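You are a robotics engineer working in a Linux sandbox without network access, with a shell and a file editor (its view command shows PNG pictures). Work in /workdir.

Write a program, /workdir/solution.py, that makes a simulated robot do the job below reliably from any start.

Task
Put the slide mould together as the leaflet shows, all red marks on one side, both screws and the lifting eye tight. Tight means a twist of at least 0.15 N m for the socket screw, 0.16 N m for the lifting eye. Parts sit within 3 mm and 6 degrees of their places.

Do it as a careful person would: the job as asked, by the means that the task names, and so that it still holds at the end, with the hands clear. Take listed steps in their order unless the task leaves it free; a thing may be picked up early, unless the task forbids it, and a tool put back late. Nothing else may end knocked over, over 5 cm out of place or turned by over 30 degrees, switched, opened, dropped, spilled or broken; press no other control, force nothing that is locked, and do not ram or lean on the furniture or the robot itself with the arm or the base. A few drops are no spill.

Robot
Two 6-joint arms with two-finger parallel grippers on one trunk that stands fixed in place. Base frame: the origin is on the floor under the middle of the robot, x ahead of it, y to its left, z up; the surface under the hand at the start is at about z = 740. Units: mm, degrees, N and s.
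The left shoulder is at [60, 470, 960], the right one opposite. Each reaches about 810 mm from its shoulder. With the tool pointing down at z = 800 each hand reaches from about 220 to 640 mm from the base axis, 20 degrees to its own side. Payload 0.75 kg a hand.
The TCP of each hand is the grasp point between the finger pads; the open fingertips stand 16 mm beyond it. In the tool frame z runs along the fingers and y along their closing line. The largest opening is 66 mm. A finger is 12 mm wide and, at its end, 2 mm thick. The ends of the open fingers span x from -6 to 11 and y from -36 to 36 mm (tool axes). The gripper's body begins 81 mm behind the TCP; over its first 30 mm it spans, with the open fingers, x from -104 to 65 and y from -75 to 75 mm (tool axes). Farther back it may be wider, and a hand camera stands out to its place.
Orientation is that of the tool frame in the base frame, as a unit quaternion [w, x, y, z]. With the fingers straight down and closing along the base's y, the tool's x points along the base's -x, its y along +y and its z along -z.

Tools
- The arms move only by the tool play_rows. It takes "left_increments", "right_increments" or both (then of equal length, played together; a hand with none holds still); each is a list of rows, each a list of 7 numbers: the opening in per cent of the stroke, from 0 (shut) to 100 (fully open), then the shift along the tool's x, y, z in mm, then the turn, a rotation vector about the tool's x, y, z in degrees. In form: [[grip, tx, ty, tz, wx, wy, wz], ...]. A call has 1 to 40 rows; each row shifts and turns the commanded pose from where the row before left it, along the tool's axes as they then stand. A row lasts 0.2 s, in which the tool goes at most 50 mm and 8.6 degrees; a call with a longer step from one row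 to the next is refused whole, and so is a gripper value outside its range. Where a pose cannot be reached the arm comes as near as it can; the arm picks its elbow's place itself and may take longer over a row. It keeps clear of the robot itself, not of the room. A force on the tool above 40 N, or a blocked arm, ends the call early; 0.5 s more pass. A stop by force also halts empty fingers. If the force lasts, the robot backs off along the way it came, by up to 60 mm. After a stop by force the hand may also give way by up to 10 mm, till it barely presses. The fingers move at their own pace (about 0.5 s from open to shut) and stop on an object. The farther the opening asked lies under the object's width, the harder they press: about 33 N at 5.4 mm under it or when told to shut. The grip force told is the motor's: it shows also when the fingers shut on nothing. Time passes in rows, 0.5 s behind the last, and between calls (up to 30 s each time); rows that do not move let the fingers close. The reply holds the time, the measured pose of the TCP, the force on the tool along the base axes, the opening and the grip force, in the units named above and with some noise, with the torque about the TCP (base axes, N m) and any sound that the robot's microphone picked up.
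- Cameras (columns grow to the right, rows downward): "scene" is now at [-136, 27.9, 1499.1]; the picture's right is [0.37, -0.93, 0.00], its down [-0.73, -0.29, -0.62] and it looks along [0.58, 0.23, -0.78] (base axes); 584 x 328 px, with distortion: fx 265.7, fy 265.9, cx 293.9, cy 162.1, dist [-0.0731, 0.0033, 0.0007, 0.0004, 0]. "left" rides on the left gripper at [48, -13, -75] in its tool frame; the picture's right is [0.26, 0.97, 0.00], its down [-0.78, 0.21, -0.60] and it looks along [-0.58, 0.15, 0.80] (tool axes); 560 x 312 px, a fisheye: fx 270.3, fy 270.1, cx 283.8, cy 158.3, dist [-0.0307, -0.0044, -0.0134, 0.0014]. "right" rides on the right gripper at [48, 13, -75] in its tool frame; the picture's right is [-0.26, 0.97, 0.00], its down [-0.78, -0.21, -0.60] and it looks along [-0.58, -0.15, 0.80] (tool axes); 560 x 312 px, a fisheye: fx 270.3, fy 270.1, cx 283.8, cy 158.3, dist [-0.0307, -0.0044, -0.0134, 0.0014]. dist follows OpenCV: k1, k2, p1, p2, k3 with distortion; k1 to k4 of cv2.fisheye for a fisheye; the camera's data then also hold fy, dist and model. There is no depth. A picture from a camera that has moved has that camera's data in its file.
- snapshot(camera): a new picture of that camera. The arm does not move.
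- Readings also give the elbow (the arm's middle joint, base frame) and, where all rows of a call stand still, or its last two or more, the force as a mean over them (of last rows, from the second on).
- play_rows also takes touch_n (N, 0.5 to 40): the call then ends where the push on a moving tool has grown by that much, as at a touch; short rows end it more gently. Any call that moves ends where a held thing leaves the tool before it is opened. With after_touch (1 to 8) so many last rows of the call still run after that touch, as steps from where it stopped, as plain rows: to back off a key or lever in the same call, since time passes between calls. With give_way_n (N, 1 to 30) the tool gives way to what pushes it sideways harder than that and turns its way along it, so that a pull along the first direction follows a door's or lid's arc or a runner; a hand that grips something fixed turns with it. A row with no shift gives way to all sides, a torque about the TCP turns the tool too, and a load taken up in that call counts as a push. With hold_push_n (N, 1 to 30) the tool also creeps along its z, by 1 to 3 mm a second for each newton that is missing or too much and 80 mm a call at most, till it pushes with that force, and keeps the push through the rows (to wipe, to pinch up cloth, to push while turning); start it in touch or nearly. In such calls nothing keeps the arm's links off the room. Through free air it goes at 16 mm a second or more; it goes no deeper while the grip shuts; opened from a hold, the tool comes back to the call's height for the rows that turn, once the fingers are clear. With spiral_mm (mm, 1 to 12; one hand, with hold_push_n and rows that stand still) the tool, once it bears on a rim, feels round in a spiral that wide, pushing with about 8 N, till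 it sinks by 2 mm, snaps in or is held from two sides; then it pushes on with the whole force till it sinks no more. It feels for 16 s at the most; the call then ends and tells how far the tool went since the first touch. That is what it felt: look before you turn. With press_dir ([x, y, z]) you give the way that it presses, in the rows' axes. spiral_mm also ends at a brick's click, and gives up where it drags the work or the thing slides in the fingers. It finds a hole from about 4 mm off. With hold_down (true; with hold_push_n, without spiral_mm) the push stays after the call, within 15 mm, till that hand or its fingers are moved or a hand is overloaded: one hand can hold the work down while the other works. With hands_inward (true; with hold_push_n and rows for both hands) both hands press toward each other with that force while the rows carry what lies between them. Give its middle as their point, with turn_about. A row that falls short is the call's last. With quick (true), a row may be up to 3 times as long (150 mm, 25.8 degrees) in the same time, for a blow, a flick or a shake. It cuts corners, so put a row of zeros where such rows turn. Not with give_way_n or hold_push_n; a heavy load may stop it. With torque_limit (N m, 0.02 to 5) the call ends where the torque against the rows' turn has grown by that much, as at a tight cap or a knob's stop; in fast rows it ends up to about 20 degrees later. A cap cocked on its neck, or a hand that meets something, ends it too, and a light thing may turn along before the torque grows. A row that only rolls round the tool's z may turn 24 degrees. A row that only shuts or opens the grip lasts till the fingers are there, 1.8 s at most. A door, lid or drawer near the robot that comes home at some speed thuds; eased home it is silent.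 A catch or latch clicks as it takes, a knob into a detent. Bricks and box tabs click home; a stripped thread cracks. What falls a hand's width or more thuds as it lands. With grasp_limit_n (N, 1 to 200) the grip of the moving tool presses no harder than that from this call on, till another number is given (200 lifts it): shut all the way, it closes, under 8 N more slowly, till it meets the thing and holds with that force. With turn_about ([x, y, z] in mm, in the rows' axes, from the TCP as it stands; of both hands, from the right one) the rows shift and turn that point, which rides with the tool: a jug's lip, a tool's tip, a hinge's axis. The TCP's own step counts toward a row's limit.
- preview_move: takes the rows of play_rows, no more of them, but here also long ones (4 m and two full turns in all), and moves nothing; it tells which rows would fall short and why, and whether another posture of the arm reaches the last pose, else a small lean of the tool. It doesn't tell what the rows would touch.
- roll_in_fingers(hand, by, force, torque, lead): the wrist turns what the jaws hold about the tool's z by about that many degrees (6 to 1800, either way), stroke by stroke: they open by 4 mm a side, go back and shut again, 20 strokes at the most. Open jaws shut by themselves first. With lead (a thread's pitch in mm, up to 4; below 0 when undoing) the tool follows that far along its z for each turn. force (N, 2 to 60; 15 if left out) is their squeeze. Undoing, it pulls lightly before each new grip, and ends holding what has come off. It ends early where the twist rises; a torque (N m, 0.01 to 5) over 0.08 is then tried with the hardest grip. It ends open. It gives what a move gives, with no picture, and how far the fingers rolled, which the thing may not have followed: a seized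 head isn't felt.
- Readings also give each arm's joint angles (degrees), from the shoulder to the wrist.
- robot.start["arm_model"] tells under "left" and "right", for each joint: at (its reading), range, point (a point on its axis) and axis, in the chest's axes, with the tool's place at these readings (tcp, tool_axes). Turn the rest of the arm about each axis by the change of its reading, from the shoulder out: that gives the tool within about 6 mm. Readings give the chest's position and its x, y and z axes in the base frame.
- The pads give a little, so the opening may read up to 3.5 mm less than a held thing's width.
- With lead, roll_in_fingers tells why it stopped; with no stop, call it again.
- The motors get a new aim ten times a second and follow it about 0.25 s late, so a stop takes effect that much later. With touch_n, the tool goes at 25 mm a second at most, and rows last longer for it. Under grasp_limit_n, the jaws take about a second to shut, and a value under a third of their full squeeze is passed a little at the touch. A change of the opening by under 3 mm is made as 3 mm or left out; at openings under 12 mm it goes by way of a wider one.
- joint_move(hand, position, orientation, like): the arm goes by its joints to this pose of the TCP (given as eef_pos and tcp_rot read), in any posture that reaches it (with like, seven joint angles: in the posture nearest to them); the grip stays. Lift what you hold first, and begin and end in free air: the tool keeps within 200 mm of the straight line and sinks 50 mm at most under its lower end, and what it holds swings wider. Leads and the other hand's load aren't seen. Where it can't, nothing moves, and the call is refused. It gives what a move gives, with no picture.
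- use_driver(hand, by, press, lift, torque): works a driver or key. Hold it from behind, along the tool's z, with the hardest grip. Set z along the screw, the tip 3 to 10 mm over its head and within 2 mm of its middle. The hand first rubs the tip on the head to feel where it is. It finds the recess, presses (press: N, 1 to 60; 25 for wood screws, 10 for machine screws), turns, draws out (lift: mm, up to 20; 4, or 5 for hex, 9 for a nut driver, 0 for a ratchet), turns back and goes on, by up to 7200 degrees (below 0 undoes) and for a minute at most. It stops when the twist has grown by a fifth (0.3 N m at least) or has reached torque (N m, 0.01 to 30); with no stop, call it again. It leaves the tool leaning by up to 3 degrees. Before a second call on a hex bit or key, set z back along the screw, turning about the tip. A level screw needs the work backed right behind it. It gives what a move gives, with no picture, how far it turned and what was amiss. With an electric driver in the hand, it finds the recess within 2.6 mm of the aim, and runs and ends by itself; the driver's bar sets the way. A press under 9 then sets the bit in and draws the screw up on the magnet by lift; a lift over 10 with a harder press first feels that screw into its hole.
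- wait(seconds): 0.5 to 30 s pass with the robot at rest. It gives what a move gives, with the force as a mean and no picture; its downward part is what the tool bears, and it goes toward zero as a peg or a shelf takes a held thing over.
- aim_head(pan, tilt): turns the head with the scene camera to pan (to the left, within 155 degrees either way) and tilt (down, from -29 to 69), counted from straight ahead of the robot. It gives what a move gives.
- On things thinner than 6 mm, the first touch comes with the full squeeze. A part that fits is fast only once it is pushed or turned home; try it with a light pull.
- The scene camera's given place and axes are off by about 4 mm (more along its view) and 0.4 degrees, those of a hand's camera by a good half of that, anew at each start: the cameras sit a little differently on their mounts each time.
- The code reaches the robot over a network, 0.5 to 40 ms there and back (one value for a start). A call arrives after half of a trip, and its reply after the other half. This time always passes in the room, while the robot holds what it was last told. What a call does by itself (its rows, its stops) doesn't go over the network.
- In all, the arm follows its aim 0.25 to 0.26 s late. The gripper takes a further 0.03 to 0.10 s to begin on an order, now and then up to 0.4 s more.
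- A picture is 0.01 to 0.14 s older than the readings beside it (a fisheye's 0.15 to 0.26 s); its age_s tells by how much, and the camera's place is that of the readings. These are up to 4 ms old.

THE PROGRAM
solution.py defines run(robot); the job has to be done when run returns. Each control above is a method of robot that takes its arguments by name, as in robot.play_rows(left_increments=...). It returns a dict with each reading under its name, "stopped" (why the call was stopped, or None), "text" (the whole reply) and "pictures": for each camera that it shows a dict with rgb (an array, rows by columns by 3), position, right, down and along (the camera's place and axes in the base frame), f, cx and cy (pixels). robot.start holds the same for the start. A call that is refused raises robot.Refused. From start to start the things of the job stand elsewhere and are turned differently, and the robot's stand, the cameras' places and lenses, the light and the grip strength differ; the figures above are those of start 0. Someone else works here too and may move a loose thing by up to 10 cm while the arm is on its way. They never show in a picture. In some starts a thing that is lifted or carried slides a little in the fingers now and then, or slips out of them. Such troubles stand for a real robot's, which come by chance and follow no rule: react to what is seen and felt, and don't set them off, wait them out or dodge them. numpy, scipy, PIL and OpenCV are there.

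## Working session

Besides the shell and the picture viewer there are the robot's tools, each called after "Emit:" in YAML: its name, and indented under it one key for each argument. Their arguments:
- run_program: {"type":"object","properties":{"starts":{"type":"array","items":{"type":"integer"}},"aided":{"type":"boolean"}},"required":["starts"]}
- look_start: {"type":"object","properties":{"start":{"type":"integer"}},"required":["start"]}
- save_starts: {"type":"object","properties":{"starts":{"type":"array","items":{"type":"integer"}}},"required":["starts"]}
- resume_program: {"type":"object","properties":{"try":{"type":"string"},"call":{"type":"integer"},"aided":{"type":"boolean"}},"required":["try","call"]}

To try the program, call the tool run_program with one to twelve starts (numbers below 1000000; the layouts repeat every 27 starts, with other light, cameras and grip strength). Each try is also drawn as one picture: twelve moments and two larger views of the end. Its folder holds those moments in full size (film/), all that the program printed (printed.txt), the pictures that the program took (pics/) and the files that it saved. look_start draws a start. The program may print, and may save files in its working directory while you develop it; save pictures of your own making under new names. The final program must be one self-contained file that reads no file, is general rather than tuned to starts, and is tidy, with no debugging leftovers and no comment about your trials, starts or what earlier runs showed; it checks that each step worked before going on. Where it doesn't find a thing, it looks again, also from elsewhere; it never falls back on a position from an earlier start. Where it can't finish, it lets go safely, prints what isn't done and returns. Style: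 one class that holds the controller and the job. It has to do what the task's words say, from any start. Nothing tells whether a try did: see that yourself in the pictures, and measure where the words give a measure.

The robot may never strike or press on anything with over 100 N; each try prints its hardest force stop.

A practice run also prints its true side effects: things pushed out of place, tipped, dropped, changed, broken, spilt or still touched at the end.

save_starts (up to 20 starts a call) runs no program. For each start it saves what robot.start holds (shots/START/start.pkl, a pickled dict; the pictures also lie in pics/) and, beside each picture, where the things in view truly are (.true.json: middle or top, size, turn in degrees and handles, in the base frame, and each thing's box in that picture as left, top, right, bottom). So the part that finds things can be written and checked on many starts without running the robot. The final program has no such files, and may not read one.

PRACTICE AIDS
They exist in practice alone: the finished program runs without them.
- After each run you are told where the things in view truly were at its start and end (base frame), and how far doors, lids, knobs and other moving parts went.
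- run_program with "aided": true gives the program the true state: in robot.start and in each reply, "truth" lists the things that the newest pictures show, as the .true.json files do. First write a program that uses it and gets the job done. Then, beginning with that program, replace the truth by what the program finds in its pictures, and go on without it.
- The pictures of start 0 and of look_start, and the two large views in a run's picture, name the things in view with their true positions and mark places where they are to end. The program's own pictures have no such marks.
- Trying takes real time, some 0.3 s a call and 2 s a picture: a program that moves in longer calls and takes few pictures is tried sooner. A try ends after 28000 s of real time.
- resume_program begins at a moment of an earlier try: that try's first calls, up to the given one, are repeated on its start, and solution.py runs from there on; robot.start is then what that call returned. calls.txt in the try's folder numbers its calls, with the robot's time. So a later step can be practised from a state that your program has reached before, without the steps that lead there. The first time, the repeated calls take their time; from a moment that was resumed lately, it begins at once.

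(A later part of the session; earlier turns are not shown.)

```bash
cd /workdir && head -c 29000 src/f_job.py
```

```text
# ---------------------------------------------------------------- the job

TABLE_AREA = (170, 760, -440, 660)
NUDGE = 125.0
TRIES = 20
RISKY = 45.0
OUT_OF_REACH = 'out of reach'
PITCH = 1.25
TWISTS = {'screw': (0.21, 0.16), 'eye': (0.24, 0.2)}
SLIPS = ([(0, 0, 0, 0, 4), (0, 0, 0, 0, 9), (7, 0, 0, 0, 6), (-7, 0, 0, 0, 6), (0, 0, 0, -5, 4), (0, 0, 0, 5, 4),
          (0, 5, 0, 0, 6), (0, -5, 0, 0, 6), (0, 0, 0, -10, 4), (0, 0, 0, 11, 4), (0, 0, 7, 0, 5), (0, 0, -7, 0, 5)]
         + [(pitch, 0, 0, 0, 6) for pitch in (15, -15, 26, -26)])
WASHER_SLIPS = [(0, 0, aside, 0, 2) for aside in (0, 2.5, -2.5, 5, -5, 7.5, -7.5)]
PECKS = [(0, 0), (0, 0), (1.4, 0), (-1.4, 0), (0, 1.4), (0, -1.4), (1.8, 1.8), (-1.8, -1.8), (1.8, -1.8), (-1.8, 1.8)]
LEANINGS = [frame(5 * Z, turn(turn(Z * way) @ X * angle)) @ frame(-5 * Z) for angle in (7, 13) for way in range(0, 360, 45)]
ROCKING = [(ahead, aside, 0) for aside in (0, 1.5, -1.5, 3, -3) for ahead in (3.5, -3.5)]
REVERSED = flat(0, 0, 0, 180)
RUN_UP = np.array([0.45, 0.7, 0.7, 0.9, 0.9, 0.9])
SURVEY = {'left': [('base', 0, 0), ('base', 0, -70), ('base', 0, 70), ('top plate', 0, 0), ('cavity plate', -15, 0),
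                   ('top plate', 15, 60)],
          'right': [('rack', 0, 0), ('rack', 0, 70), ('rack', -15, -70), ('core', -10, 0), ('base', 20, 0),
                    ('base', 20, 60)]}


def new_thing(name, on=None, place=None):
    """It stands at place on another thing, or on the table; pose is None while it is held or lost.

    goal is the seat that it is meant for. A lost part was last seen or felt at the pose last, and may have dropped into one of its homes.
    felt: it has just been felt to go into its seat. stuck: it is in its seat, but not as it should be."""
    return Record(name=name, kind=KINDS[name], shape=SHAPES[name], pose=None, on=on, place=place, seat=None, last=None,
                  goal=None, homes=[], tried=[], searches=0, turned=0.0, felt=False, stuck=False, done=False)


def square(point, half):
    return point[0] - half, point[0] + half, point[1] - half, point[1] + half


def coloured(view, kind, pose):
    """Tells whether a picture lacks grey where a yellow or red part would be."""
    grey = sample(view, view.colours['grey'], carry(pose, kind.marks[0][0][2])[None]).mean()
    return kind.colour not in ('yellow', 'red') or grey < 0.6


def marked(view, kind, pose):
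    """How much red a picture shows where a plate's mark would be."""
    return sample(view, view.colours['red'], carry(pose, kind.marks[0][2][2])[None]).mean()


def credible(kind, guess, colour):
    """Tells whether a guess shows enough of a thing's colour, or else fits its edges beyond doubt."""
    return guess.colour > colour or guess.score > kind.sure + 0.17 and not kind.name.endswith('plug')


def middle_of(thing, pose=None):
    return carry(thing.pose if pose is None else pose, thing.kind.middle)


class MouldJob:
    """Works the robot's arms and cameras, and puts the slide mould together with them."""

    def __init__(self, robot):
        self.robot, self.now = robot, robot.start
        self.arms = [new_arm('left', 1), new_arm('right', -1)]
        self.things = [new_thing(name) for name in ('base', 'top plate', 'cavity plate', 'core', 'rack', 'insert', 'bush', 'eye')]
        self.base, self.rack = self.thing('base'), self.thing('rack')
        self.things += [new_thing(name, self.rack, frame(place)) for name, place in RACKED]
        self.wall = np.zeros((len(MAP_X), len(MAP_Y)))
        self.offside = self.clutter = self.wall > 0
        self.area, self.scene, self.calibrated, self.ready = TABLE_AREA, None, False, False

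    # ------------------------------------------------------------ readings and moves

    def call(self, tool, **options):
        reply = getattr(self.robot, tool)(**options)
        if 'time_s' in reply:
            self.now = reply
        self.record(tool, options, reply)  #D
        return reply

    def reading(self, arm, name):
        return self.now[f'{arm.name}_{name}']

    def told_pose(self, arm):
        return pose_of(self.reading(arm, 'eef_pos'), self.reading(arm, 'tcp_rot'))

    def joints(self, arm):
        """The joint angles as read; the tool's pose tells them more finely than their own readings."""
        joints, spare = solve(arm.told, self.told_pose(arm))
        return joints if spare > 0.5 else np.delete(self.reading(arm, 'joint angles'), 2)

    def tool(self, arm):
        """Where the tool truly is."""
        return pose_at(arm, self.joints(arm) + arm.zeros)

    def move_joints(self, arm, aim):
        """Takes the command straight to joint angles. Gives why it was stopped, or None."""
        pose = pose_at(arm.told, aim)
        position, orientation = pose[:3, 3].round(1), np.roll(Rotation.from_matrix(pose[:3, :3]).as_quat(), 1).round(3)
        stop = self.call('joint_move', hand=arm.name, position=position.tolist(), orientation=orientation.tolist(),
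                         like=np.insert(aim, 2, 0).tolist())['stopped']
        arm.aim, arm.command = None if stop else aim, pose_of(position, orientation)
        return stop

    def sync(self, arm):
        """Sets the command, which is no longer known after a stop, to a pose at which the arm stays where it is."""
        joints, arm.aim = self.joints(arm), None
        try:
            self.move_joints(arm, joints - lag_at(arm, joints, np.zeros(6)))
        except self.robot.Refused:
            arm.aim = None
            self.log('  sync refused')  #D
        if arm.aim is None:
            arm.aim, arm.command = self.joints(arm), self.told_pose(arm)

    def after_stop(self, arm, stop):
        for other in self.arms:
            other.aim = None
        self.sync(arm)
        if arm.part and 'left the tool' in str(stop):
            self.miss(arm)

    def steer(self, arm, aim):
        """Takes the command a short way by the joints, which is more exact than by rows."""
        try:
            stop = self.move_joints(arm, aim)
        except self.robot.Refused:
            self.log('  steer refused')  #D
            self.play(arm, [aim])
        else:
            if stop:
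                self.after_stop(arm, stop)

    def play(self, arm, aims=(), still=0, **options):
        """Takes the command through joint angles, then holds it for some rows. Gives why it was stopped, or None.

        The robot rounds rows to tenths, so each row makes up for the rounding of the one before."""
        if arm.aim is None:
            self.sync(arm)
        steps = []
        for joints in aims:
            start, end = arm.command, pose_at(arm.told, joints)
            step = step_between(start, end)
            count = int(max(np.linalg.norm(step[:3]) / 48, np.linalg.norm(step[3:]) / 8.3)) + 1
            for index in range(count):
                steps.append(step_between(arm.command, between(start, end, (index + 1) / count)).round(1).tolist())
                arm.command = moved(arm.command, np.array(steps[-1]))
        rows = [[100 * arm.opening / STROKE, *step] for step in steps + [[0] * 6] * still]
        aim, arm.aim = [arm.aim, *aims][-1], None
        for first in range(0, len(rows), 40):
            reply = self.call('play_rows', **{f'{arm.name}_increments': rows[first:first + 40]}, **options)
            stop = reply['stopped'] or (OUT_OF_REACH if OUT_OF_REACH in reply['text'] else None)
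            if stop or 'hold_push_n' in options:
                self.after_stop(arm, stop)
                return stop
        arm.aim = aim
        return None

    def glide(self, arm, path, free=True, **options):
        """Takes the arm through true joint angles, ahead of its lag. In free air it learns that lag, and must get there."""
        if arm.aim is None:
            self.sync(arm)
        here, goal = self.joints(arm), pose_at(arm, path[-1])
        if arm.load and arm.load.mass > 0.5:
            eased = spare_shoulder(arm, here + arm.zeros, path)
            gaps = [clearance(arm, self.room(), np.array([pose_at(arm, joints) for joints in way]), bulk(arm)) for way in (path, eased)]
            if free and (gaps[1] < np.minimum(0, gaps[0] - 6)).any():
                raise RuntimeError(f'the {arm.part.name} is too heavy to be carried there')
            path = eased
        lag, run, aims = here - arm.aim, np.zeros(6), []
        for joints in path - arm.zeros:
            change = joints - here
            run = np.where(change * run >= 0, run + change, change)
            lag = lag + (lag_at(arm, joints, change) - lag) * (1 - np.exp(-np.abs(change) / 0.2))
            aims.append(joints - lag)
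            here = joints
        arm.parked = False
        stop = self.play(arm, aims, **options)
        self.note_lag(arm, here, run, free and not stop)  #D
        if free and stop and (stop != OUT_OF_REACH or np.linalg.norm((self.tool(arm) - goal)[:3, 3]) > 12):
            raise RuntimeError(f'the {arm.name} arm did not get there: {stop}')
        if free and not stop:
            learn_lag(arm, here, run, self.joints(arm) - arm.aim)
        return stop

    def sink(self, arm, level, lag=None):
        """Goes on straight down to a level, with the lag that the joints have had on the way down, or have now."""
        start, lag = self.tool(arm), self.joints(arm) - arm.aim if lag is None else lag
        self.steer(arm, joint_path(arm, [raised(start, level - start[2, 3])])[0] - arm.zeros - lag)

    def line(self, arm, pose, step=15, **options):
        return self.glide(arm, joint_path(arm, straight(arm, self.tool(arm), pose, step)), **options)

    def rise(self, arm, height):
        """Goes straight up, slowly at first."""
        start = self.tool(arm)
        self.line(arm, raised(start, 10), 4, free=False)
        self.line(arm, raised(start, height), 8)

    def travel(self, arm, pose):
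        """Takes the tool to a pose, over all that stands in its way, with the other arm parked."""
        for other in self.arms:
            if other is not arm:
                self.park(other)
        self.glide(arm, way_to(arm, self.room(), self.tool(arm), pose))

    def park(self, arm):
        if not arm.parked:
            self.glide(arm, way_to(arm, self.room(), self.tool(arm), arm.park))
            arm.parked = True

    def grip(self, arm, opening):
        """Moves the fingers, and gives the opening that they come to."""
        arm.opening = opening
        for _ in range(3):
            if not self.play(arm, still=3):
                break
        return self.reading(arm, 'opening')

    def pinch(self, arm):
        """Shuts the fingers while their tips press lightly on what a thin part lies on."""
        rows = [[100 * arm.opening / STROKE] + [0] * 6] * 6 + [[0] * 7] * 5
        self.call('play_rows', **{f'{arm.name}_increments': rows}, hold_push_n=6, press_dir=self.down(arm))
        arm.aim = None
        return self.grip(arm, 0)

    def down(self, arm):
        """Straight down, in the tool's axes."""
        return (-self.told_pose(arm)[2, :3]).tolist()

    def seek(self, arm, force):
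        """Feels for a hole in a spiral, pressing straight down."""
        self.play(arm, still=10, hold_push_n=force, spiral_mm=4, press_dir=self.down(arm))

    # ------------------------------------------------------------ what stands where

    def thing(self, name):
        return next(thing for thing in self.things if thing.name == name)

    def riders(self, thing):
        return [other for other in self.things if other.on is thing]

    def standing(self, but=None):
        """The things whose places are known, leaving out one and what it carries."""
        return [thing for thing in self.things
                if thing.pose is not None and (but is None or (thing is not but and thing.on is not but))]

    def room(self, but=None):
        return new_room(self.standing(but), self.wall, self.clutter)

    def settle(self, thing, pose):
        """Notes where a thing is, and with it all that it carries. None: its place isn't known."""
        if pose is not None and thing.kind.large and thing.on is None:
            pose = flat(*pose[:2, 3], TABLE, yaw_of(pose))
        thing.pose = pose
        for rider in self.riders(thing):
            rider.pose = None if pose is None else pose @ rider.place

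    def lodge(self, part, home):
        """Notes that a part stands at a place on another thing."""
        part.on, part.place, part.seat = home.on, home.place, home.seat
        self.settle(part, home.on.pose @ home.place)

    def uproot(self, thing):
        """Notes that a thing is no longer where it was."""
        thing.last = thing.pose
        thing.homes = [Record(on=thing.on, place=thing.place, seat=thing.seat)] if thing.on else []
        thing.on = thing.seat = None
        self.settle(thing, None)

    def miss(self, arm):
        """Notes that the held part has gone."""
        part, arm.part, arm.load = arm.part, None, None
        part.last = self.tool(arm) @ arm.hold
        raise RuntimeError(f'the {part.name} slipped out of the fingers')

    # ------------------------------------------------------------ looking

    def look(self, arm):
        """A picture from a hand's camera. The first ones tell, by the fingers, how the camera is mounted."""
        self.call('wait', seconds=0.5)
        view = new_view(self.call('snapshot', camera=arm.name)['pictures'][arm.name])
        arm.opening_read = self.reading(arm, 'opening')
        if len(arm.mounts) < 6 and not arm.part:
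            told = view.pose = inverse(self.told_pose(arm)) @ view.pose
            fingers = new_body(finger_shape(arm.opening_read), np.eye(4))
            found = fit(view, [fingers], told, (2, 2, 3.5, 0.25, 0.25, 0.25), 6)
            arm.mounts.append((found.score, step_between(found.pose, told)))
            best = max(score for score, _ in arm.mounts)
            arm.mount = moved(told, np.median([step for score, step in arm.mounts if score > best - 0.08], 0))
            self.log('mount', arm.name, found.score, arm.mounts[-1][1])  #D
        arm.view = view
        self.note_view(arm, view)  #D
        return aimed(arm, self.tool(arm), arm.opening_read)

    def look_at(self, arms, tools_of, bodies):
        """Looks at some bodies from the first safe pose, among those offered for each arm, that shows them well."""
        room, offers = self.room(), []
        for arm in arms:
            points = bulk(arm)
            for rank, tool in enumerate(tools_of(arm)):
                tool = within_reach(arm, tool)
                cost = posture_costs(arm, tool)
                if np.isfinite(cost) and clearance(arm, room, tool[None], points)[0] > (8 if self.calibrated else 40):
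                    view = aimed(arm, tool, max(arm.opening, arm.opening_read if arm.part else 0))
                    others = self.near(bodies[0].pose[:3, 3]) + [body for body in bodies if not hasattr(body, 'kind')]
                    shown = sum(len(visible(view, body, others)) for body in bodies)
                    offers.append((shown, rank + 0.3 * cost + arm.parked, arm, tool))
        if not offers:
            raise RuntimeError('there is no place from which to look')
        most = max(offer[0] for offer in offers)
        _, _, arm, tool = min((offer for offer in offers if offer[0] >= 0.7 * most), key=lambda offer: offer[1])
        self.travel(arm, tool)
        return self.look(arm)

    def look_over(self, arms, body, point, distance, rolls=(0, 80, -80)):
        """Looks at a body from well above it."""
        return self.look_at(arms, lambda arm: viewpoints(arm, point, distance, (0, -20, 20, 40, 55), rolls), [body])

    def near(self, point, but=None):
        return [thing for thing in self.standing(but)
                if np.linalg.norm(thing.pose[:2, 3] - point[:2]) < (300 if thing.kind.large else 150)]

    def measure(self, view, thing, pose, doubt, spread=None):
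        """Fits a thing, with all that it carries, to a picture, starting from a pose."""
        kind, lying = thing.kind, spread is None and not thing.kind.large
        if lying:
            grazing = ramp(angle_between(view.pose[:3, 3] - pose[:3, 3], Z), 50, 70)
            spread = (5, 5, 2 * grazing, 0, 0, 0 if kind.round and abs(pose[2, 2]) > 0.9 else 10)
        elif spread is None and not view.fisheye:
            spread = (5, 5, 0 if self.calibrated else 5, 0, 0, 4)
        elif spread is None:
            spread = (5, 5, 1.5, 0.3, 0.3, 3) if self.calibrated else (12, 12, 12, 4, 4, 4)
        riders = [new_body(rider.shape, pose @ rider.place) for rider in self.riders(thing)]
        origin = frame(middle_of(thing, pose))
        others = self.near(origin[:3, 3], thing)
        found = fit(view, [new_body(kind.shape, pose)] + riders, origin, spread, doubt, others)
        if thing.name == 'eye' and pose[2, 2] < 0.7:
            tinted = fit(view, [new_body(SHAPES['grey of the eye'], pose)], origin, spread, doubt, others, True)
            found = tinted if tinted.score > found.score - 0.15 else found
        found.pose = found.pose @ inverse(origin) @ pose
        if lying:
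            found.pose[2, 3] = pose[2, 3]
        return found

    def marks(self, thing, rest):
        """The colours by which a thing shows: on the rack, those of its parts; on the base, those of its highest plate."""
        riders = self.riders(thing)
        plates = [rider for rider in riders if rider.name.endswith('plate')]
        if plates:
            plate = max(plates, key=lambda rider: rider.place[2, 3])
            return [(colour, weight, points if colour == 'any' else carry(plate.place, points))
                    for colour, weight, points in plate.kind.marks[0]]
        marks = list(thing.kind.marks[rest])
        for rider in riders if thing is self.rack else []:
            for colour, weight, points in rider.kind.marks[0]:
                points = carry(rider.place, points)
                share = {'pin': 0.05, 'washer': 0.1, 'screw': 0.2}.get(rider.name, 0.25)
                marks.append((colour, weight * share, points[points[:, 2] > 22][:10]))
        return [mark for mark in marks if len(mark[2])]

    def grounds(self, thing, area):
        """The level places within an area on which a thing may lie: the table and, if it gets carried, the large things."""
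        grounds = [new_ground(area, self.standing(thing), blind=lambda places: self.wall[cells_of(places)] > 25,
                              allowed=lambda places: (self.wall[cells_of(places)] == 0)
                              & (thing.kind.large | (places[..., 0] < 270) | ~self.offside[cells_of(places)]))]
        large = [other for other in self.standing(thing) if other.kind.decks and thing.kind.grasps and self.calibrated]
        tops = cv2.morphologyEx(heights_of(large, self.wall), cv2.MORPH_CLOSE, disc(70 if thing.kind.large else 0))
        for other, deck in [(other, deck) for other in large for deck in other.kind.decks]:
            floor, points = other.pose[2, 3] + deck, carry(other.pose, other.kind.points)
            low, high = np.maximum(points.min(0)[:2], area[::2]), np.minimum(points.max(0)[:2], area[1::2])
            if (low < high).all() and (np.abs(tops - floor) < 1).any():
                others = [body for body in self.standing(thing)
                          if body is not other and carry(body.pose, body.kind.crown)[2] > floor + 1]
                grounds.append(new_ground((low[0], high[0], low[1], high[1]), others, floor, other.on or other,
                                          lambda places: np.abs(tops[cells_of(places)] - places[..., 2]) < 1))
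        return grounds

    def guesses(self, view, thing, area, count=3):
        """Where, within an area, a picture may show a thing; the likeliest first.

        They are found by colour, by edges in a close picture, and from where the thing last was."""
        kind, found, grounds = thing.kind, [], self.grounds(thing, area)
        close = view.fisheye and bool(kind.grasps) and not kind.name.endswith('plate')
        bare = wiped(view, self.standing(thing)) if close else view
        for index, rest in enumerate(kind.rests + kind.perches):
            size, marks = np.ptp(carry(rest, kind.points), axis=0), self.marks(thing, index)
            turns = [0] if kind.round and abs(rest[2, 2]) > 0.9 else range(0, 360, 5 if size[:2].max() > 55 else 15)
            pitch = 3 if kind.large else 1.25 if view.fisheye else 2
            perched = index >= len(kind.rests)
            for ground in grounds[perched:]:
                poses = [] if perched else spot(view, marks, ground, turns, pitch, 2 if ground.on else count)
                if close and size[2] < 30 or kind.grasps and size[2] < 31 and not ground.on:
                    poses += scan(bare, kind.shape, rest, ground, turns, 0.8 * pitch, 2 if ground.on else 4)
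                if perched:
                    poses = [spins[colour_scores(view, marks, ground, spins).argmax()] for spins in (spins_of(pose, 4) for pose in poses)]
                if kind.large and thing.last is not None and not ground.on:
                    poses.append(flat(*thing.last[:2, 3], TABLE, yaw_of(thing.last)))
                for pose in poses:
                    guess = self.measure(view if thing.name == 'eye' else bare, thing, pose @ rest, 2.5 * pitch)
                    guess.colour = colour_scores(view, marks, ground, np.array([pose, guess.pose @ inverse(rest)])) @ (0.3, 0.7)
                    guess.on = ground.on
                    found.append(guess)
        found.sort(key=lambda guess: -guess.score * (2 if view.fisheye else 1) - guess.colour)
        self.note_guesses(view, thing, found)  #D
        return found

    def adopt(self, thing, guess):
        """Notes that a thing lies where a guess has it."""
        thing.on, thing.place = guess.on, guess.on and inverse(guess.on.pose) @ guess.pose
        self.settle(thing, guess.pose)

    def track(self, view, thing, widely=True):
        """Tells whether a picture shows a thing at its known place or, widely, as far off as someone may have moved it."""
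        found = self.measure(view, thing, thing.pose, 5)
        if thing.name.endswith('plate') and marked(view, thing.kind, found.pose @ REVERSED) > marked(view, thing.kind, found.pose) + 0.5:
            found = self.measure(view, thing, found.pose @ REVERSED, 5)
        found.on = None
        self.note_fit('track', view, thing, found)  #D
        if found.score < thing.kind.sure + 0.15 and widely:
            for guess in self.guesses(view, thing, square(thing.pose[:3, 3], NUDGE)):
                likely = thing.kind.grasps and not thing.name.endswith('plate') or guess.pose[:3, 0] @ thing.pose[:3, 0] > 0.5
                if likely and guess.score > found.score + 0.05 and credible(thing.kind, guess, thing.kind.plain / 2):
                    found = guess
        if found.score > thing.kind.sure:
            self.adopt(thing, found)
        return found.score > thing.kind.sure

    def keep_up_with(self, view, arm, thing):
        """Tracks a thing in a close picture, and else in one from farther off. Tells whether the close one did."""
        if self.track(view, thing):
            return True
        if not self.track(self.look_over([arm], thing, middle_of(thing), 300), thing):
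            self.uproot(thing)
            raise RuntimeError(f'the {thing.name} is not where it was')
        return False

    def leanings(self, view, part, rack):
        """Fits for a screw that leans in its wide hole, with the rack at a pose."""
        if part.name != 'screw' or part.on is not self.rack or part.place[2, 3] > 10:
            return []
        hole = min((place for name, place in RACKED if name == 'screw'), key=lambda place: abs(place[0] - part.place[0, 3]))
        return [self.measure(view, part, rack @ frame(hole) @ leaning, 3, (1, 1, 0, 3, 3, 0)) for leaning in LEANINGS]

    def sight(self, view, part):
        """Tells whether a picture shows a part on the thing that carries it, and notes just where."""
        found = self.measure(view, part, part.pose, 3, (2, 2, 0, 0, 0, 0 if part.kind.round and part.pose[2, 2] > 0.9 else 6))
        if found.score < 0.55:
            found = max([found] + self.leanings(view, part, part.on.pose), key=lambda other: other.score + 0.1 * (other is found))
        self.note_fit('sight', view, part, found)  #D
        if found.score > 0.35:
            part.pose, part.place = found.pose, inverse(part.on.pose) @ found.pose
        return found.score > 0.35

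    def inspect(self, part):
        """Looks how a part lies at its noted place on the base or the rack; tells whether it is there.

        On the bright plate a washer shows only from aside, and faintly."""
        kind, carrier, seat = part.kind, part.on, part.seat
        nominal = seat.place @ flat(0, 0, 0, yaw_of(part.place) * seat.spins) if seat else part.place
        spread = (0.7, 0.7, 4, 0, 0, 0) if kind.round else (2, 2, 4, 2, 2, 2) if kind.large else (0.7, 0.7, 4, 1, 1, 15)
        starts = [frame(height * Z) for height in (np.arange(-seat.thread, seat.entry + 5, 4.5) if seat else [0, 4])]
        starts += [frame((4 * way, 0, 3.3), turn(-2.2 * way * Y)) for way in (-1, 1) if kind.large]
        point, faint = carry(part.pose, kind.crown), part.name == 'washer' and carrier is self.base
        if faint:
            spread = (1.5, 1.5, 0, 0, 0, 0)
            starts = [np.eye(4)] + [frame(aside) for radius in (2.5, 5) for aside in lifted(circle(0, 0, radius, int(2.4 * radius)), 0)]

        def offers(arm, again):
            tool = self.tool(arm)
            if faint:
                tools = viewpoints(arm, point, 160, (15, 25, 35, 5, -15, -30), (80, -80, 150, -150, 40) if again else (0, 80, -80, 150, -150))
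                return [tool for tool in tools if 35 < angle_between(carry(tool, arm.mount[:3, 3]) - point, Z) < 52]
            close = [moved(tool, (*back, 0, 0, 0)) for back in ((0, 0, 0), (0, 0, -30), (40, 0, -40), (90, 0, -60))]
            far = viewpoints(arm, point, 240 if kind.large else 180, (0, -20, 20, 40), (80, -80) if again else (0, 80, -80))
            return far if again or np.linalg.norm(tool[:3, 3] - point) > 130 else close + far

        for again in (False, True):
            view = self.look_at(self.arms, lambda arm: offers(arm, again), [part])
            part.on = None
            under = self.measure(view, carrier, carrier.pose, 3)
            part.on = carrier
            self.note_fit('under', view, carrier, under)  #D
            pose = (under.pose if under.score > 0.45 else carrier.pose) @ nominal
            fits = [self.measure(view, part, pose @ start, 1.2 if faint else 2.5, spread) for start in starts]
            if max(found.score for found in fits) < 0.5:
                fits += self.leanings(view, part, pose @ inverse(nominal))
            found = max(fits, key=lambda found: found.score - 0.003 * abs((found.pose - pose @ inverse(nominal) @ part.place)[2, 3]))
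            self.note_fit('seated', view, part, found)  #D
            self.log('  lies', step_between(pose, found.pose), coloured(view, kind, found.pose))  #D
            if found.score > (0.24 if faint else kind.sure - 0.05) and coloured(view, kind, found.pose) and (found.pose - pose)[2, 3] > -9:
                part.place = nominal @ inverse(pose) @ found.pose
                self.settle(carrier, pose @ inverse(nominal))
                return True
        return False

    def weigh_up(self, view, arm):
        """Tells whether a picture shows how the part lies in the fingers: as gripped, unless it has clearly slid since."""
        part, pivot, tool = arm.part, frame(arm.grasp.middle), view.pose @ inverse(arm.mount)
        others = [new_body(thing.shape, inverse(tool) @ thing.pose) for thing in self.near(tool[:3, 3])]
        bare = Record(**{**vars(view), 'pose': arm.mount, 'screens': view.screens[:1]})
        best = None
        for pitch, roll, aside, up, doubt in WASHER_SLIPS if part.name == 'washer' else SLIPS:
            start = pivot @ frame(axes=turn((roll, pitch, 0))) @ inverse(pivot) @ arm.gripped @ frame((aside, 0, up))
            origin = start if part.name == 'washer' else pivot
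            found = fit(bare, [new_body(part.shape, start)], origin, part.kind.slack, doubt, others)
            margin = 0.04 + 0.06 * (part.name == 'eye') + 0.08 * (up > 0 and not arm.bumped)
            if best is None or found.score > best.score + margin and sum(found.seen) > min(25, 0.75 * sum(best.seen)):
                best = Record(score=found.score, pose=found.pose @ inverse(origin) @ start, seen=found.seen, slid=bool(best))
            if best.score > (0.88 if part.name == 'washer' or arm.bumped else 0.7):
                break
        self.note_hold(bare, arm, best)  #D
        seen = best.score > (0.62 if part.name == 'washer' else part.kind.sure) and sum(best.seen) >= 8
        if seen:
            arm.hold = best.pose
            if best.slid or part.kind.large:
  
```

```bash
cd /workdir && tail -c +29001 src/f_job.py | head -c 25000
```

```text
              arm.gripped = best.pose
        view.screens[1:] = [new_body(part.shape, inverse(arm.mount) @ arm.hold)]
        return seen

    # ------------------------------------------------------------ getting to know the place

    def survey(self):
        """Finds the large things, and what else is in the way, in a picture from the head."""
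        for arm in self.arms:
            self.park(arm)
        view = self.scene = new_view(self.call('snapshot', camera='scene')['pictures']['scene'])
        large = [thing for thing in self.things[:5] if thing.on is None]
        if self.calibrated:
            steady = [body for thing in large if thing.pose is not None for body in [thing] + self.riders(thing)]
            found = fit(view, steady, view.pose, (6, 6, 8, 0.5, 0.5, 0.5), 12)
            view.pose = view.pose @ inverse(found.pose) @ view.pose
            self.log('scene camera', found.scores)  #D
        for thing in large:
            if thing.pose is not None and self.measure(view, thing, thing.pose, 3).score > 0.55:
                continue
            thing.last = thing.last if thing.pose is None else thing.pose
            best = self.guesses(view, thing, TABLE_AREA)[0]
            if best.score > 0.45 and not best.on:
                self.settle(thing, best.pose)
        self.chart()

    def chart(self):
        """Notes what the head's last picture shows besides the table and the known things."""
        wide, self.clutter = table_map(self.scene, self.standing())
        if not self.ready:
            self.offside, self.wall = wide, back_wall(wide)

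    def first_sight(self, view, thing):
        """Finds a large thing in a picture from a hand whose place is as yet some degrees and centimetres off."""
        best = None
        for pose in spot(view, self.marks(thing, 0), new_ground(square(thing.pose[:3, 3], 45)),
                         yaw_of(thing.pose) + np.arange(-9, 10, 3), 3, 2):
            ray = view.pose[:3, 3] - pose[:3, 3]
            for height in (0, -14, 14):
                found = self.measure(view, thing, shifted(pose, ray / ray[2] * height), 10)
                again = self.measure(view, thing, found.pose, 10) if found.score < 0.75 else found
                best = max([found, again] + [best] * bool(best), key=lambda guess: guess.score)
                if best.score > 0.75:
                    return best
        return best

    def calibrate_arms(self):
        """Looks at the large things from several sides with each hand, to learn where the arms truly point."""
        sightings = []
        for arm in self.arms:
            self.look(arm)
            own = []
            for name, tilt, roll in SURVEY[arm.name] + [(name, tilt - 10, roll + 35) for name, tilt, roll in SURVEY[arm.name]]:
                thing = self.thing(name)
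                if thing.pose is None or len(own) == 6:
                    continue
                tilts = tilt + np.array([0, 10, -10, 20, -20, 30, 40])
                try:
                    view = self.look_at([arm], lambda arm: viewpoints(arm, thing.pose[:3, 3], 260, tilts, [roll], 885), [thing])
                except RuntimeError:
                    continue
                found = self.first_sight(view, thing)
                self.note_fit('first', view, thing, found)  #D
                if found.score > 0.62:
                    own.append(new_sighting(arm, self.joints(arm), view, thing, found))
            if len(own) < 3:
                raise RuntimeError(f'the {arm.name} hand sees too little to find its bearings')
            sightings += own
        guesses = {thing.name: thing.pose for thing in self.standing()}
        while True:
            places, misfits = calibrate(self.arms, sightings, guesses)
            self.log('misfits', misfits)  #D
            if misfits.max() < 2.5 or len(sightings) <= 8:
                break
            sightings.pop(misfits.argmax())
        for name, pose in places.items():
            self.settle(self.thing(name), pose)
        self.calibrated = True
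        self.note_calibration()  #D

    def confirm(self, part, pose):
        """Looks closely, from two sides, at a place on the table where a part may lie; tells whether it does."""
        kind, found = part.kind, []
        for rolls in ((0, 80, -80), (-70, 70, 130, -130, 20)):
            point = middle_of(part, pose)
            try:
                view = self.look_over(self.arms, new_body(part.shape, pose), point, 250 if kind.large else 190, rolls)
            except RuntimeError:
                break
            likely = [guess for guess in self.guesses(view, part, square(point, 20 if found else 35), 4)
                      if guess.score > kind.sure + (-0.08 if found else 0.03) and credible(kind, guess, kind.plain)]
            if not likely or found and np.linalg.norm(middle_of(part, likely[0].pose) - point) > 12:
                return False
            found.append((likely[0].score - angle_between(view.pose[:3, 3] - point, Z) / 150, likely[0]))
            pose = likely[0].pose
        if found:
            self.adopt(part, max(found, key=lambda pair: pair[0])[1])
        return bool(found)

    def locate(self, part):
        """Looks for a part where it last was, from the head, and else all over the table. Tells whether it is found."""
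        tried, rolls = [], np.roll((0, 80, -80), part.searches)

        def follow(view, area, most):
            for guess in self.guesses(view, part, area, 10):
                point = middle_of(part, guess.pose)
                near = min(np.linalg.norm((point - arm.root[:3, 3])[:2]) for arm in self.arms) < 770
                inside = point[1] < self.area[3] and (point[0] > TRUNK_FRONT + 18 or guess.score > 0.65) or part.kind.large
                fresh = all(np.linalg.norm(point - other) > 25 or guess.score > score + 0.15 for other, score in tried)
                likely = guess.score > max(0.55 - guess.colour, 0.28 * (view.fisheye or bool(guess.on)))
                if most and near and inside and fresh and likely and credible(part.kind, guess, part.kind.plain / 2):
                    tried.append((point, guess.score))
                    most -= 1
                    if self.confirm(part, guess.pose):
                        return True
            return False

        def search(point, distance):
            try:
                view = self.look_over(self.arms, new_body(SHAPES['insert'], frame(point)), point, distance, rolls)
            except RuntimeError:
                return False
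            return follow(view, square(point, distance / 2), 2)

        if part.last is None:
            return follow(self.scene, self.area, 5) or any(search(point, 340) for point in SWEEP)
        last = np.r_[part.last[:2, 3], TABLE]
        tops = [carry(thing.pose, (x, 0, max([22] + [rider.place[2, 3] for rider in self.riders(thing)])))
                for thing in (self.base, self.rack) for x in (-65, 65) if thing.pose is not None and not part.kind.large]
        tops, sweep = (sorted(points, key=lambda point: np.linalg.norm(point - last)) for points in (tops, SWEEP))
        return (search(last, 300) or any(search(point, 190) for point in tops if np.linalg.norm(point - last) < 160)
                or follow(self.scene, self.area, 5) or any(search(point, 340) for point in sweep))

    def find(self, thing):
        """Finds a lost thing: in a place into which it may have dropped, or else on the table."""
        def distance(home):
            return np.linalg.norm((home.on.pose @ home.place - thing.last)[:2, 3])

        if thing.searches < 3:
            for home in sorted((home for home in thing.homes if distance(home) < 120), key=distance):
                self.lodge(thing, home)
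                if self.inspect(thing):
                    return
                thing.on = thing.seat = thing.pose = None
            self.survey()
        if thing.pose is None and (thing.searches == 3 or not self.locate(thing)):
            thing.searches = min(3, thing.searches + 1)
            raise RuntimeError(f'the {thing.name} is nowhere to be seen')
        thing.searches = 0
        self.chart()

    # ------------------------------------------------------------ taking and putting

    def plan(self, part, seat):
        """The next hop of a part on its way to its seat. Where the way is risky, more places on the table are tried."""
        kind, room = part.kind, self.room(part)
        goal = self.base.pose @ seat.place
        on_rib = part.name == 'washer' and part.on is self.rack and part.place[2, 3] > self.rack.kind.decks[0] + 4
        routes = []
        for spacing in (30, 10):
            stations = [new_station(spins_of(part.pose, spacing // 2) if kind.round else [part.pose], part.seat)]
            stations += stations_for(kind, part.pose, self.arms, room, spacing)
            if part.name == 'eye':
                stations += [new_station([pose], EYE_STAND) for pose in spins_of(self.base.pose @ EYE_STAND.place)]
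            stations.append(new_station(spins_of(goal, spacing // 2) if seat.spins else [goal], seat))
            routes += [route for route in best_routes(kind, self.arms, room, stations) if (route.grasp.short > 0) == on_rib]
            if any(route.cost < RISKY for route in routes):
                break
        if not routes:
            raise RuntimeError(f'there is no way to take the {part.name} to its place')
        route = min(routes, key=lambda route: route.cost + 12 * part.tried.count((route.arm.name, route.number)))
        self.note_route(part, route)  #D
        return route

    def come_down(self, arm, part, grasp, tool):
        """Lowers the open fingers round a part, and does it again if they come to rest too far off."""
        for again in range(3):
            if again:
                self.line(arm, raised(self.tool(arm), 14), 5, free=False)
            self.line(arm, raised(tool, -3.5 * grasp.resting), 6, free=not grasp.resting)
            if grasp.resting and (self.tool(arm) - tool)[2, 3] < -1.5:
                self.sink(arm, tool[2, 3] - 7)
            error = (self.tool(arm) - tool)[:3, 3]
            self.log('  at grasp', error)  #D
            level = part.kind.large or (error[2] < 5.5 if grasp.resting else -1.8 < error[2] < 2.2)
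            if level and abs(error @ unit(tool[:3, 0] * (1, 1, 0))) < 2.5:
                break
        if error[2] > (5.5 if grasp.resting else 3.5):
            raise RuntimeError(f'the fingers did not get down to the {part.name}')
        if grasp.resting and part.name != 'washer':
            self.sync(arm)
            self.sink(arm, self.tool(arm)[2, 3] - 2)

    def take(self, part, route):
        """Picks a part up. Gives False if it has been moved, so that the plan no longer holds."""
        arm, grasp = route.arm, route.grasp
        spin, planned = inverse(part.pose) @ route.start, route.start @ grasp.pose
        top = carry(route.start, part.kind.points)[:, 2].max()
        clear = max(25, top - carry(planned, TIPS)[:, 2].min() + 9)
        arm.opening = grasp.opening
        backs = [(90, 0, -95), (60, 0, -130), (0, 0, -100)] if part.kind.large else [(0, 0, -HOVER), (30, 0, -HOVER - 20)]
        offers = [moved(planned, (*back, 0, 0, 0)) for back in backs] + [raised(planned, HOVER + 25), raised(planned, 150)]
        offers += viewpoints(arm, middle_of(part), 220 if part.kind.large else 150, (0, 20, -20, 40), (0, 80, -80))
        offers = [offer for offer in offers if angle_between(carry(offer, arm.mount[:3, 3]) - middle_of(part), Z) < 58]
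        part.tried.append((arm.name, route.number))
        before, view = part.pose, self.look_at([arm], lambda arm: offers, [part])
        close = self.keep_up_with(view, arm, part.on or part)
        if part.on and not (close and self.sight(view, part)) and not self.inspect(part):
            self.uproot(part)
            raise RuntimeError(f'the {part.name} is not where it was')
        if part.kind.round and abs(before[2, 2]) > 0.9:
            spin = flat(0, 0, 0, yaw_of(inverse(part.pose) @ route.start))
        tool = part.pose @ spin @ grasp.pose
        if np.linalg.norm(tool[:3, 3] - planned[:3, 3]) > 12 or np.linalg.norm(step_between(planned, tool)[3:]) > 10:
            part.tried.clear()
            return False
        if np.linalg.norm((self.tool(arm) - tool)[:2, 3]) > 12 or np.linalg.norm(step_between(self.tool(arm), tool)[3:]) > 12:
            self.travel(arm, raised(tool, max(clear, min(70, 0.8 * (self.tool(arm) - tool)[2, 3]))))
        self.line(arm, raised(tool, clear), 10)
        view = self.look(arm)
        seen = self.track(view, part.on or part, widely=False) and (not part.on or self.sight(view, part))
        if not seen and close and len(part.tried) < 2:
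            return False
        self.seize(part, route, part.pose @ spin)
        part.tried.clear()
        return True

    def seize(self, part, route, pose):
        """Shuts the fingers on the part under them, lifts it, and sees how it hangs."""
        arm, grasp = route.arm, route.grasp
        self.come_down(arm, part, grasp, pose @ grasp.pose)
        width = self.pinch(arm) if grasp.resting and part.name == 'washer' else self.grip(arm, 0)
        self.log('  shut', width, 'of', grasp.width)  #D
        if not (-2.5 if part.name == 'insert' else -4) < width - grasp.width < 2.5:
            self.grip(arm, grasp.opening)
            raise RuntimeError(f'the fingers did not close on the {part.name} as they should')
        meant = raised(pose @ grasp.pose, (self.tool(arm) - pose @ grasp.pose)[2, 3] * grasp.resting)
        offset = carry(inverse(self.tool(arm)) @ meant, grasp.middle) - grasp.middle
        arm.hold = arm.gripped = frame(offset * (1, 0, 1)) @ inverse(grasp.held)
        arm.part, arm.route, arm.grasp, arm.bumped = part, route, grasp, False
        height, on_table = lift_from(part.seat), part.on is None
        self.uproot(part)
        part.stuck, part.felt, part.turned = False, False, 0.0
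        arm.load = load_of(part.kind, arm.hold)
        if part.kind.mass > 0.5 and on_table:
            self.draw_in(arm)
        foot = self.tool(arm)
        self.rise(arm, height)
        self.check_grip(arm)
        if not self.weigh_up(self.look(arm), arm) and part.kind.large:
            arm.load = None
            self.line(arm, foot, 4, free=False)
            self.grip(arm, grasp.opening)
            self.miss(arm)

    def draw_in(self, arm):
        """Slides a gripped part over the table to where the shoulder can lift it."""
        tool = self.tool(arm)
        shift = best_slide(arm, self.room(), tool)
        self.log('  strain', strain(arm, tool, arm.load), 'slide', shift)  #D
        if shift.any():
            load, arm.load = arm.load, None
            try:
                self.line(arm, shifted(tool, shift), 6, free=False)
            finally:
                arm.load = load if arm.part else None
            self.log('  slid', (self.tool(arm) - tool)[:3, 3], strain(arm, self.tool(arm), load))  #D

    def check_grip(self, arm):
        if self.reading(arm, 'opening') < 0.4 * arm.grasp.width:
            self.miss(arm)

    def let_go(self, arm, pose, seat=None):
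        """Opens the fingers on a part that has come to rest at a pose, and rises clear of it."""
        part, grasp = arm.part, arm.grasp
        top = carry(pose, part.kind.points)[:, 2].max() - carry(self.tool(arm), TIPS)[:, 2].min()
        arm.part = arm.load = None
        if seat:
            self.lodge(part, Record(on=self.base, place=inverse(self.base.pose) @ pose, seat=seat))
        else:
            self.settle(part, pose)
        self.grip(arm, grasp.width + 4 if seat and seat.tight else grasp.opening)
        self.rise(arm, max(45, top + 15))

    def set_down(self, arm, pose):
        """Puts the held part on the table."""
        tool = raised(pose @ inverse(arm.hold), arm.grasp.short)
        self.travel(arm, raised(tool, 30))
        self.check_grip(arm)
        self.line(arm, raised(tool, 12), 8)
        arm.load = None
        tall = carry(tool, TIPS)[:, 2].min() > TABLE + 12 and not arm.part.kind.large
        for depth in (-3, -7, -11, -15) if tall else [0.5 if arm.grasp.short else -1.5]:
            self.line(arm, raised(tool, depth), 4, free=False)
            if (self.tool(arm) - tool)[2, 3] > depth + 2:
                break
        shift = (self.tool(arm) @ arm.hold - pose)[:3, 3]
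        self.log('  set down', shift)  #D
        self.let_go(arm, shifted(pose, shift * (1, 1, 0)))

    def lay_down(self, arm):
        """Lowers the held part till it rests on whatever is under it, and lets go."""
        tool, arm.load = self.tool(arm), None
        height = headroom(self.room().near, tool @ arm.hold, arm.part.kind.points)
        self.line(arm, raised(tool, -height - 3), 5, free=False, touch_n=8)
        self.let_go(arm, self.tool(arm) @ arm.hold)

    def line_up(self, arm, seat, place):
        """Brings the held part just over its seat, by sight. Gives the pose that it is to come to."""
        part = arm.part
        above = raised(self.base.pose @ place @ inverse(arm.hold), seat.entry + 18)
        ahead, aside = unit(above[:3, 0] * (1, 1, 0)), unit(above[:3, 1] * (1, 1, 0))
        steps = [100 * ahead, 110 * aside, -110 * aside, 70 * ahead + 70 * aside, 70 * ahead - 70 * aside]
        offers = [shifted(above, step + 12 * Z) for step in steps]
        if not part.name.endswith('plate'):
            offers = [above, raised(above, 15), raised(above, 35), shifted(above, 40 * ahead + 30 * Z)]
        if strain(arm, above, arm.load) > LIFTABLE - 0.5:
            lowest = max(solve(arm, raised(above, 12))[0][1], self.joints(arm)[1] + arm.zeros[1]) + 0.3
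            offers = [raised(offer, height) for height in (0, 25, 50, 75) for offer in offers + [shifted(above, -110 * ahead)]]
            offers = [offer for offer in offers if solve(arm, within_reach(arm, offer))[0][1] < lowest]
        before = self.base.pose
        view = self.look_at([arm], lambda arm: offers, [self.base] + self.riders(self.base))
        self.check_grip(arm)
        self.weigh_up(view, arm)
        close = self.keep_up_with(view, arm, self.base)
        goal = self.base.pose @ place
        if not close or np.linalg.norm((self.base.pose - before)[:2, 3]) > 15:
            if not np.isfinite(grasp_costs(arm, self.room(), goal[None], arm.grasp, seat, True)[0]):
                raise RuntimeError('the base has been moved')
            self.travel(arm, raised(goal @ inverse(arm.hold), seat.entry + 30))
            self.track(self.look(arm), self.base, widely=False)
            goal = self.base.pose @ place
        if np.linalg.norm((self.tool(arm) @ arm.hold - goal)[:2, 3]) > 12:
            self.line(arm, raised(goal @ inverse(arm.hold), seat.entry + 30), 12)
            self.line(arm, raised(goal @ inverse(arm.hold), seat.entry + 14), 8)
            self.weigh_up(self.look(arm), arm)
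        return goal

    def close_in(self, arm, tool, within):
        """Comes down to a pose in free air, and again with a corrected aim till it is within so many mm sideways.

        Every joint takes a run-up, so that its friction acts the same way each time."""
        end, top = joint_path(arm, [tool, raised(tool, 9)])
        way = np.where(end < top, -1, 1) * np.maximum(np.abs(end - top), RUN_UP)
        self.line(arm, pose_at(arm, end - way), 8)
        end, light = end - arm.zeros, strain(arm, tool, arm.load) < LIFTABLE - 0.3
        aim = end - lag_at(arm, end, way)
        for again in range(4 if light else 1):
            if light:
                self.steer(arm, end - way - lag_at(arm, end, -way))
            self.steer(arm, aim)
            self.log('  closing in', (self.tool(arm) - tool)[:3, 3])  #D
            if np.linalg.norm((self.tool(arm) - tool)[:3, 3] * (1, 1, 0.3)) < within + 0.1 * again:
                break
            aim = aim + (end - self.joints(arm)).clip(-1, 1) * (0.7 if again else 1)

    def bear_down(self, arm, tool):
        """Goes down to a pose at which a heavy part rests, so that the arm no longer carries it."""
        load, arm.load = arm.load, None
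        try:
            self.line(arm, raised(tool, -2.5), 3, free=False)
        finally:
            arm.load = load if arm.part else None

    def rock_in(self, arm, goal, tool):
        """Lowers the core, and shifts it about till both of its tabs drop into their notches. Tells whether they did."""
        self.bear_down(arm, tool)
        for shift in ROCKING:
            gap = (self.tool(arm) - tool)[2, 3]
            self.log('  lowered to', 0, (self.tool(arm) - tool)[:3, 3], self.reading(arm, 'ft_force'))  #D
            if gap < 2.2:
                break
            aside = shifted(tool, goal[:3, :3] @ shift)
            self.sync(arm)
            self.line(arm, raised(aside, gap + 1), 2.5, free=False)
            self.bear_down(arm, aside)
        return (self.tool(arm) - tool)[2, 3] < 2.2

    def lower(self, arm, seat, goal, searching):
        """Lowers the held part into its seat; tells whether it got there. searching: it feels for the way at the rim."""
        part, tool, last = arm.part, goal @ inverse(arm.hold), max(seat.short, arm.grasp.short)
        if solve(arm, tool)[1] < 1:
            raise RuntimeError(f'the {part.name} cannot be put in as it now hangs')
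        if not seat.entry:
            self.close_in(arm, raised(tool, last + 1.3), 0.5)
            self.sink(arm, tool[2, 3] + arm.grasp.short - 1.5)
            return True
        self.close_in(arm, raised(tool, seat.entry + 3), 1.0 if part.kind.large else 0.5)
        self.log('  over seat', step_between(goal, self.tool(arm) @ arm.hold))  #D
        arm.bumped, lag = True, self.joints(arm) - arm.aim
        if part.name == 'core':
            return self.rock_in(arm, goal, tool)
        for depth in [*np.arange(seat.entry - 7, last + 2, -10), last]:
            at_rim = (self.tool(arm) - tool)[2, 3] > seat.entry - 2
            if not depth and part.kind.large:
                self.bear_down(arm, tool)
            elif lag is None:
                self.line(arm, raised(tool, depth or -2.5), 3, free=False)
            else:
                self.sink(arm, tool[2, 3] + min(depth or -2, seat.entry - 6), lag)
            self.log('  lowered to', depth, (self.tool(arm) - tool)[:3, 3], self.reading(arm, 'ft_force'))  #D
            limit = min(depth + min(3.5, 0.4 * seat.entry), seat.entry - 2.2)
            if (self.tool(arm) - tool)[2, 3] > limit and (searching or not at_rim):
                self.seek(arm, 8)
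                lag = None
            gap = (self.tool(arm) - tool)[:3, 3]
            self.log('  then', gap)  #D
            if gap[2] > limit or np.hypot(*gap[:2]) > 6:
                return part.name.endswith('plate') and gap[2] < seat.entry - 9
            if gap[2] < last + 1:
                break
            tool = shifted(tool, gap * (1, 1, 0))
        return part.name != 'eye' or self.stands(arm, goal)

    def stands(self, arm, goal):
        """Looks whether the held part is upright in its hole, and has not just given way in the fingers."""
        self.weigh_up(self.look(arm), arm)
        pose = self.tool(arm) @ arm.hold
        gap = (pose - goal)[:3, 3]
        self.log('  stands', gap, angle_between(pose[:3, 2], Z))  #D
        return angle_between(pose[:3, 2], Z) < 7 and np.hypot(*gap[:2]) < 5 and gap[2] < 3

    def washers_under(self, seat):
        return [thing for thing in self.things
                if thing.name == 'washer' and thing.goal and seat.thread and (thing.goal.place == seat.place)[:2].all()]

    def put_in(self, arm, seat, pose):
        """Puts the held part into a seat on the base. The eye gets its first turn there, so that it stands."""
        part, place = arm.part, inverse(self.base.pose) @ pose
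        part.homes.append(Record(on=self.base, place=place, seat=seat))
        for count, peck in enumerate([None] * 3 if part.kind.large else PECKS + [None] * 2):
            for washer in self.washers_under(seat) if count and count % 2 == 0 else []:
                washer.done = False
                self.finish(washer)
                if not washer.done:
                    raise RuntimeError('the washer has been pushed aside')
            if seat.spins and solve(arm, self.base.pose @ place @ inverse(arm.hold))[1] < 6:
                places = spins_of(place)
                tools = self.base.pose @ places @ inverse(arm.hold)
                place = places[tool_costs(arm, self.room(), tools, arm.grasp.snug, lift_from(seat), seat.tight).argmin()]
            goal = self.line_up(arm, seat, place)
            aside = turn(Z * heading(self.tool(arm)[:3, 0])) @ (*(peck or (0, 0)), 0)
            if self.lower(arm, seat, shifted(goal, aside), searching=peck is None):
                break
            self.rise(arm, max(15, seat.entry + 18 - (self.tool(arm) @ arm.hold - goal)[2, 3]))
        else:
            raise RuntimeE
```

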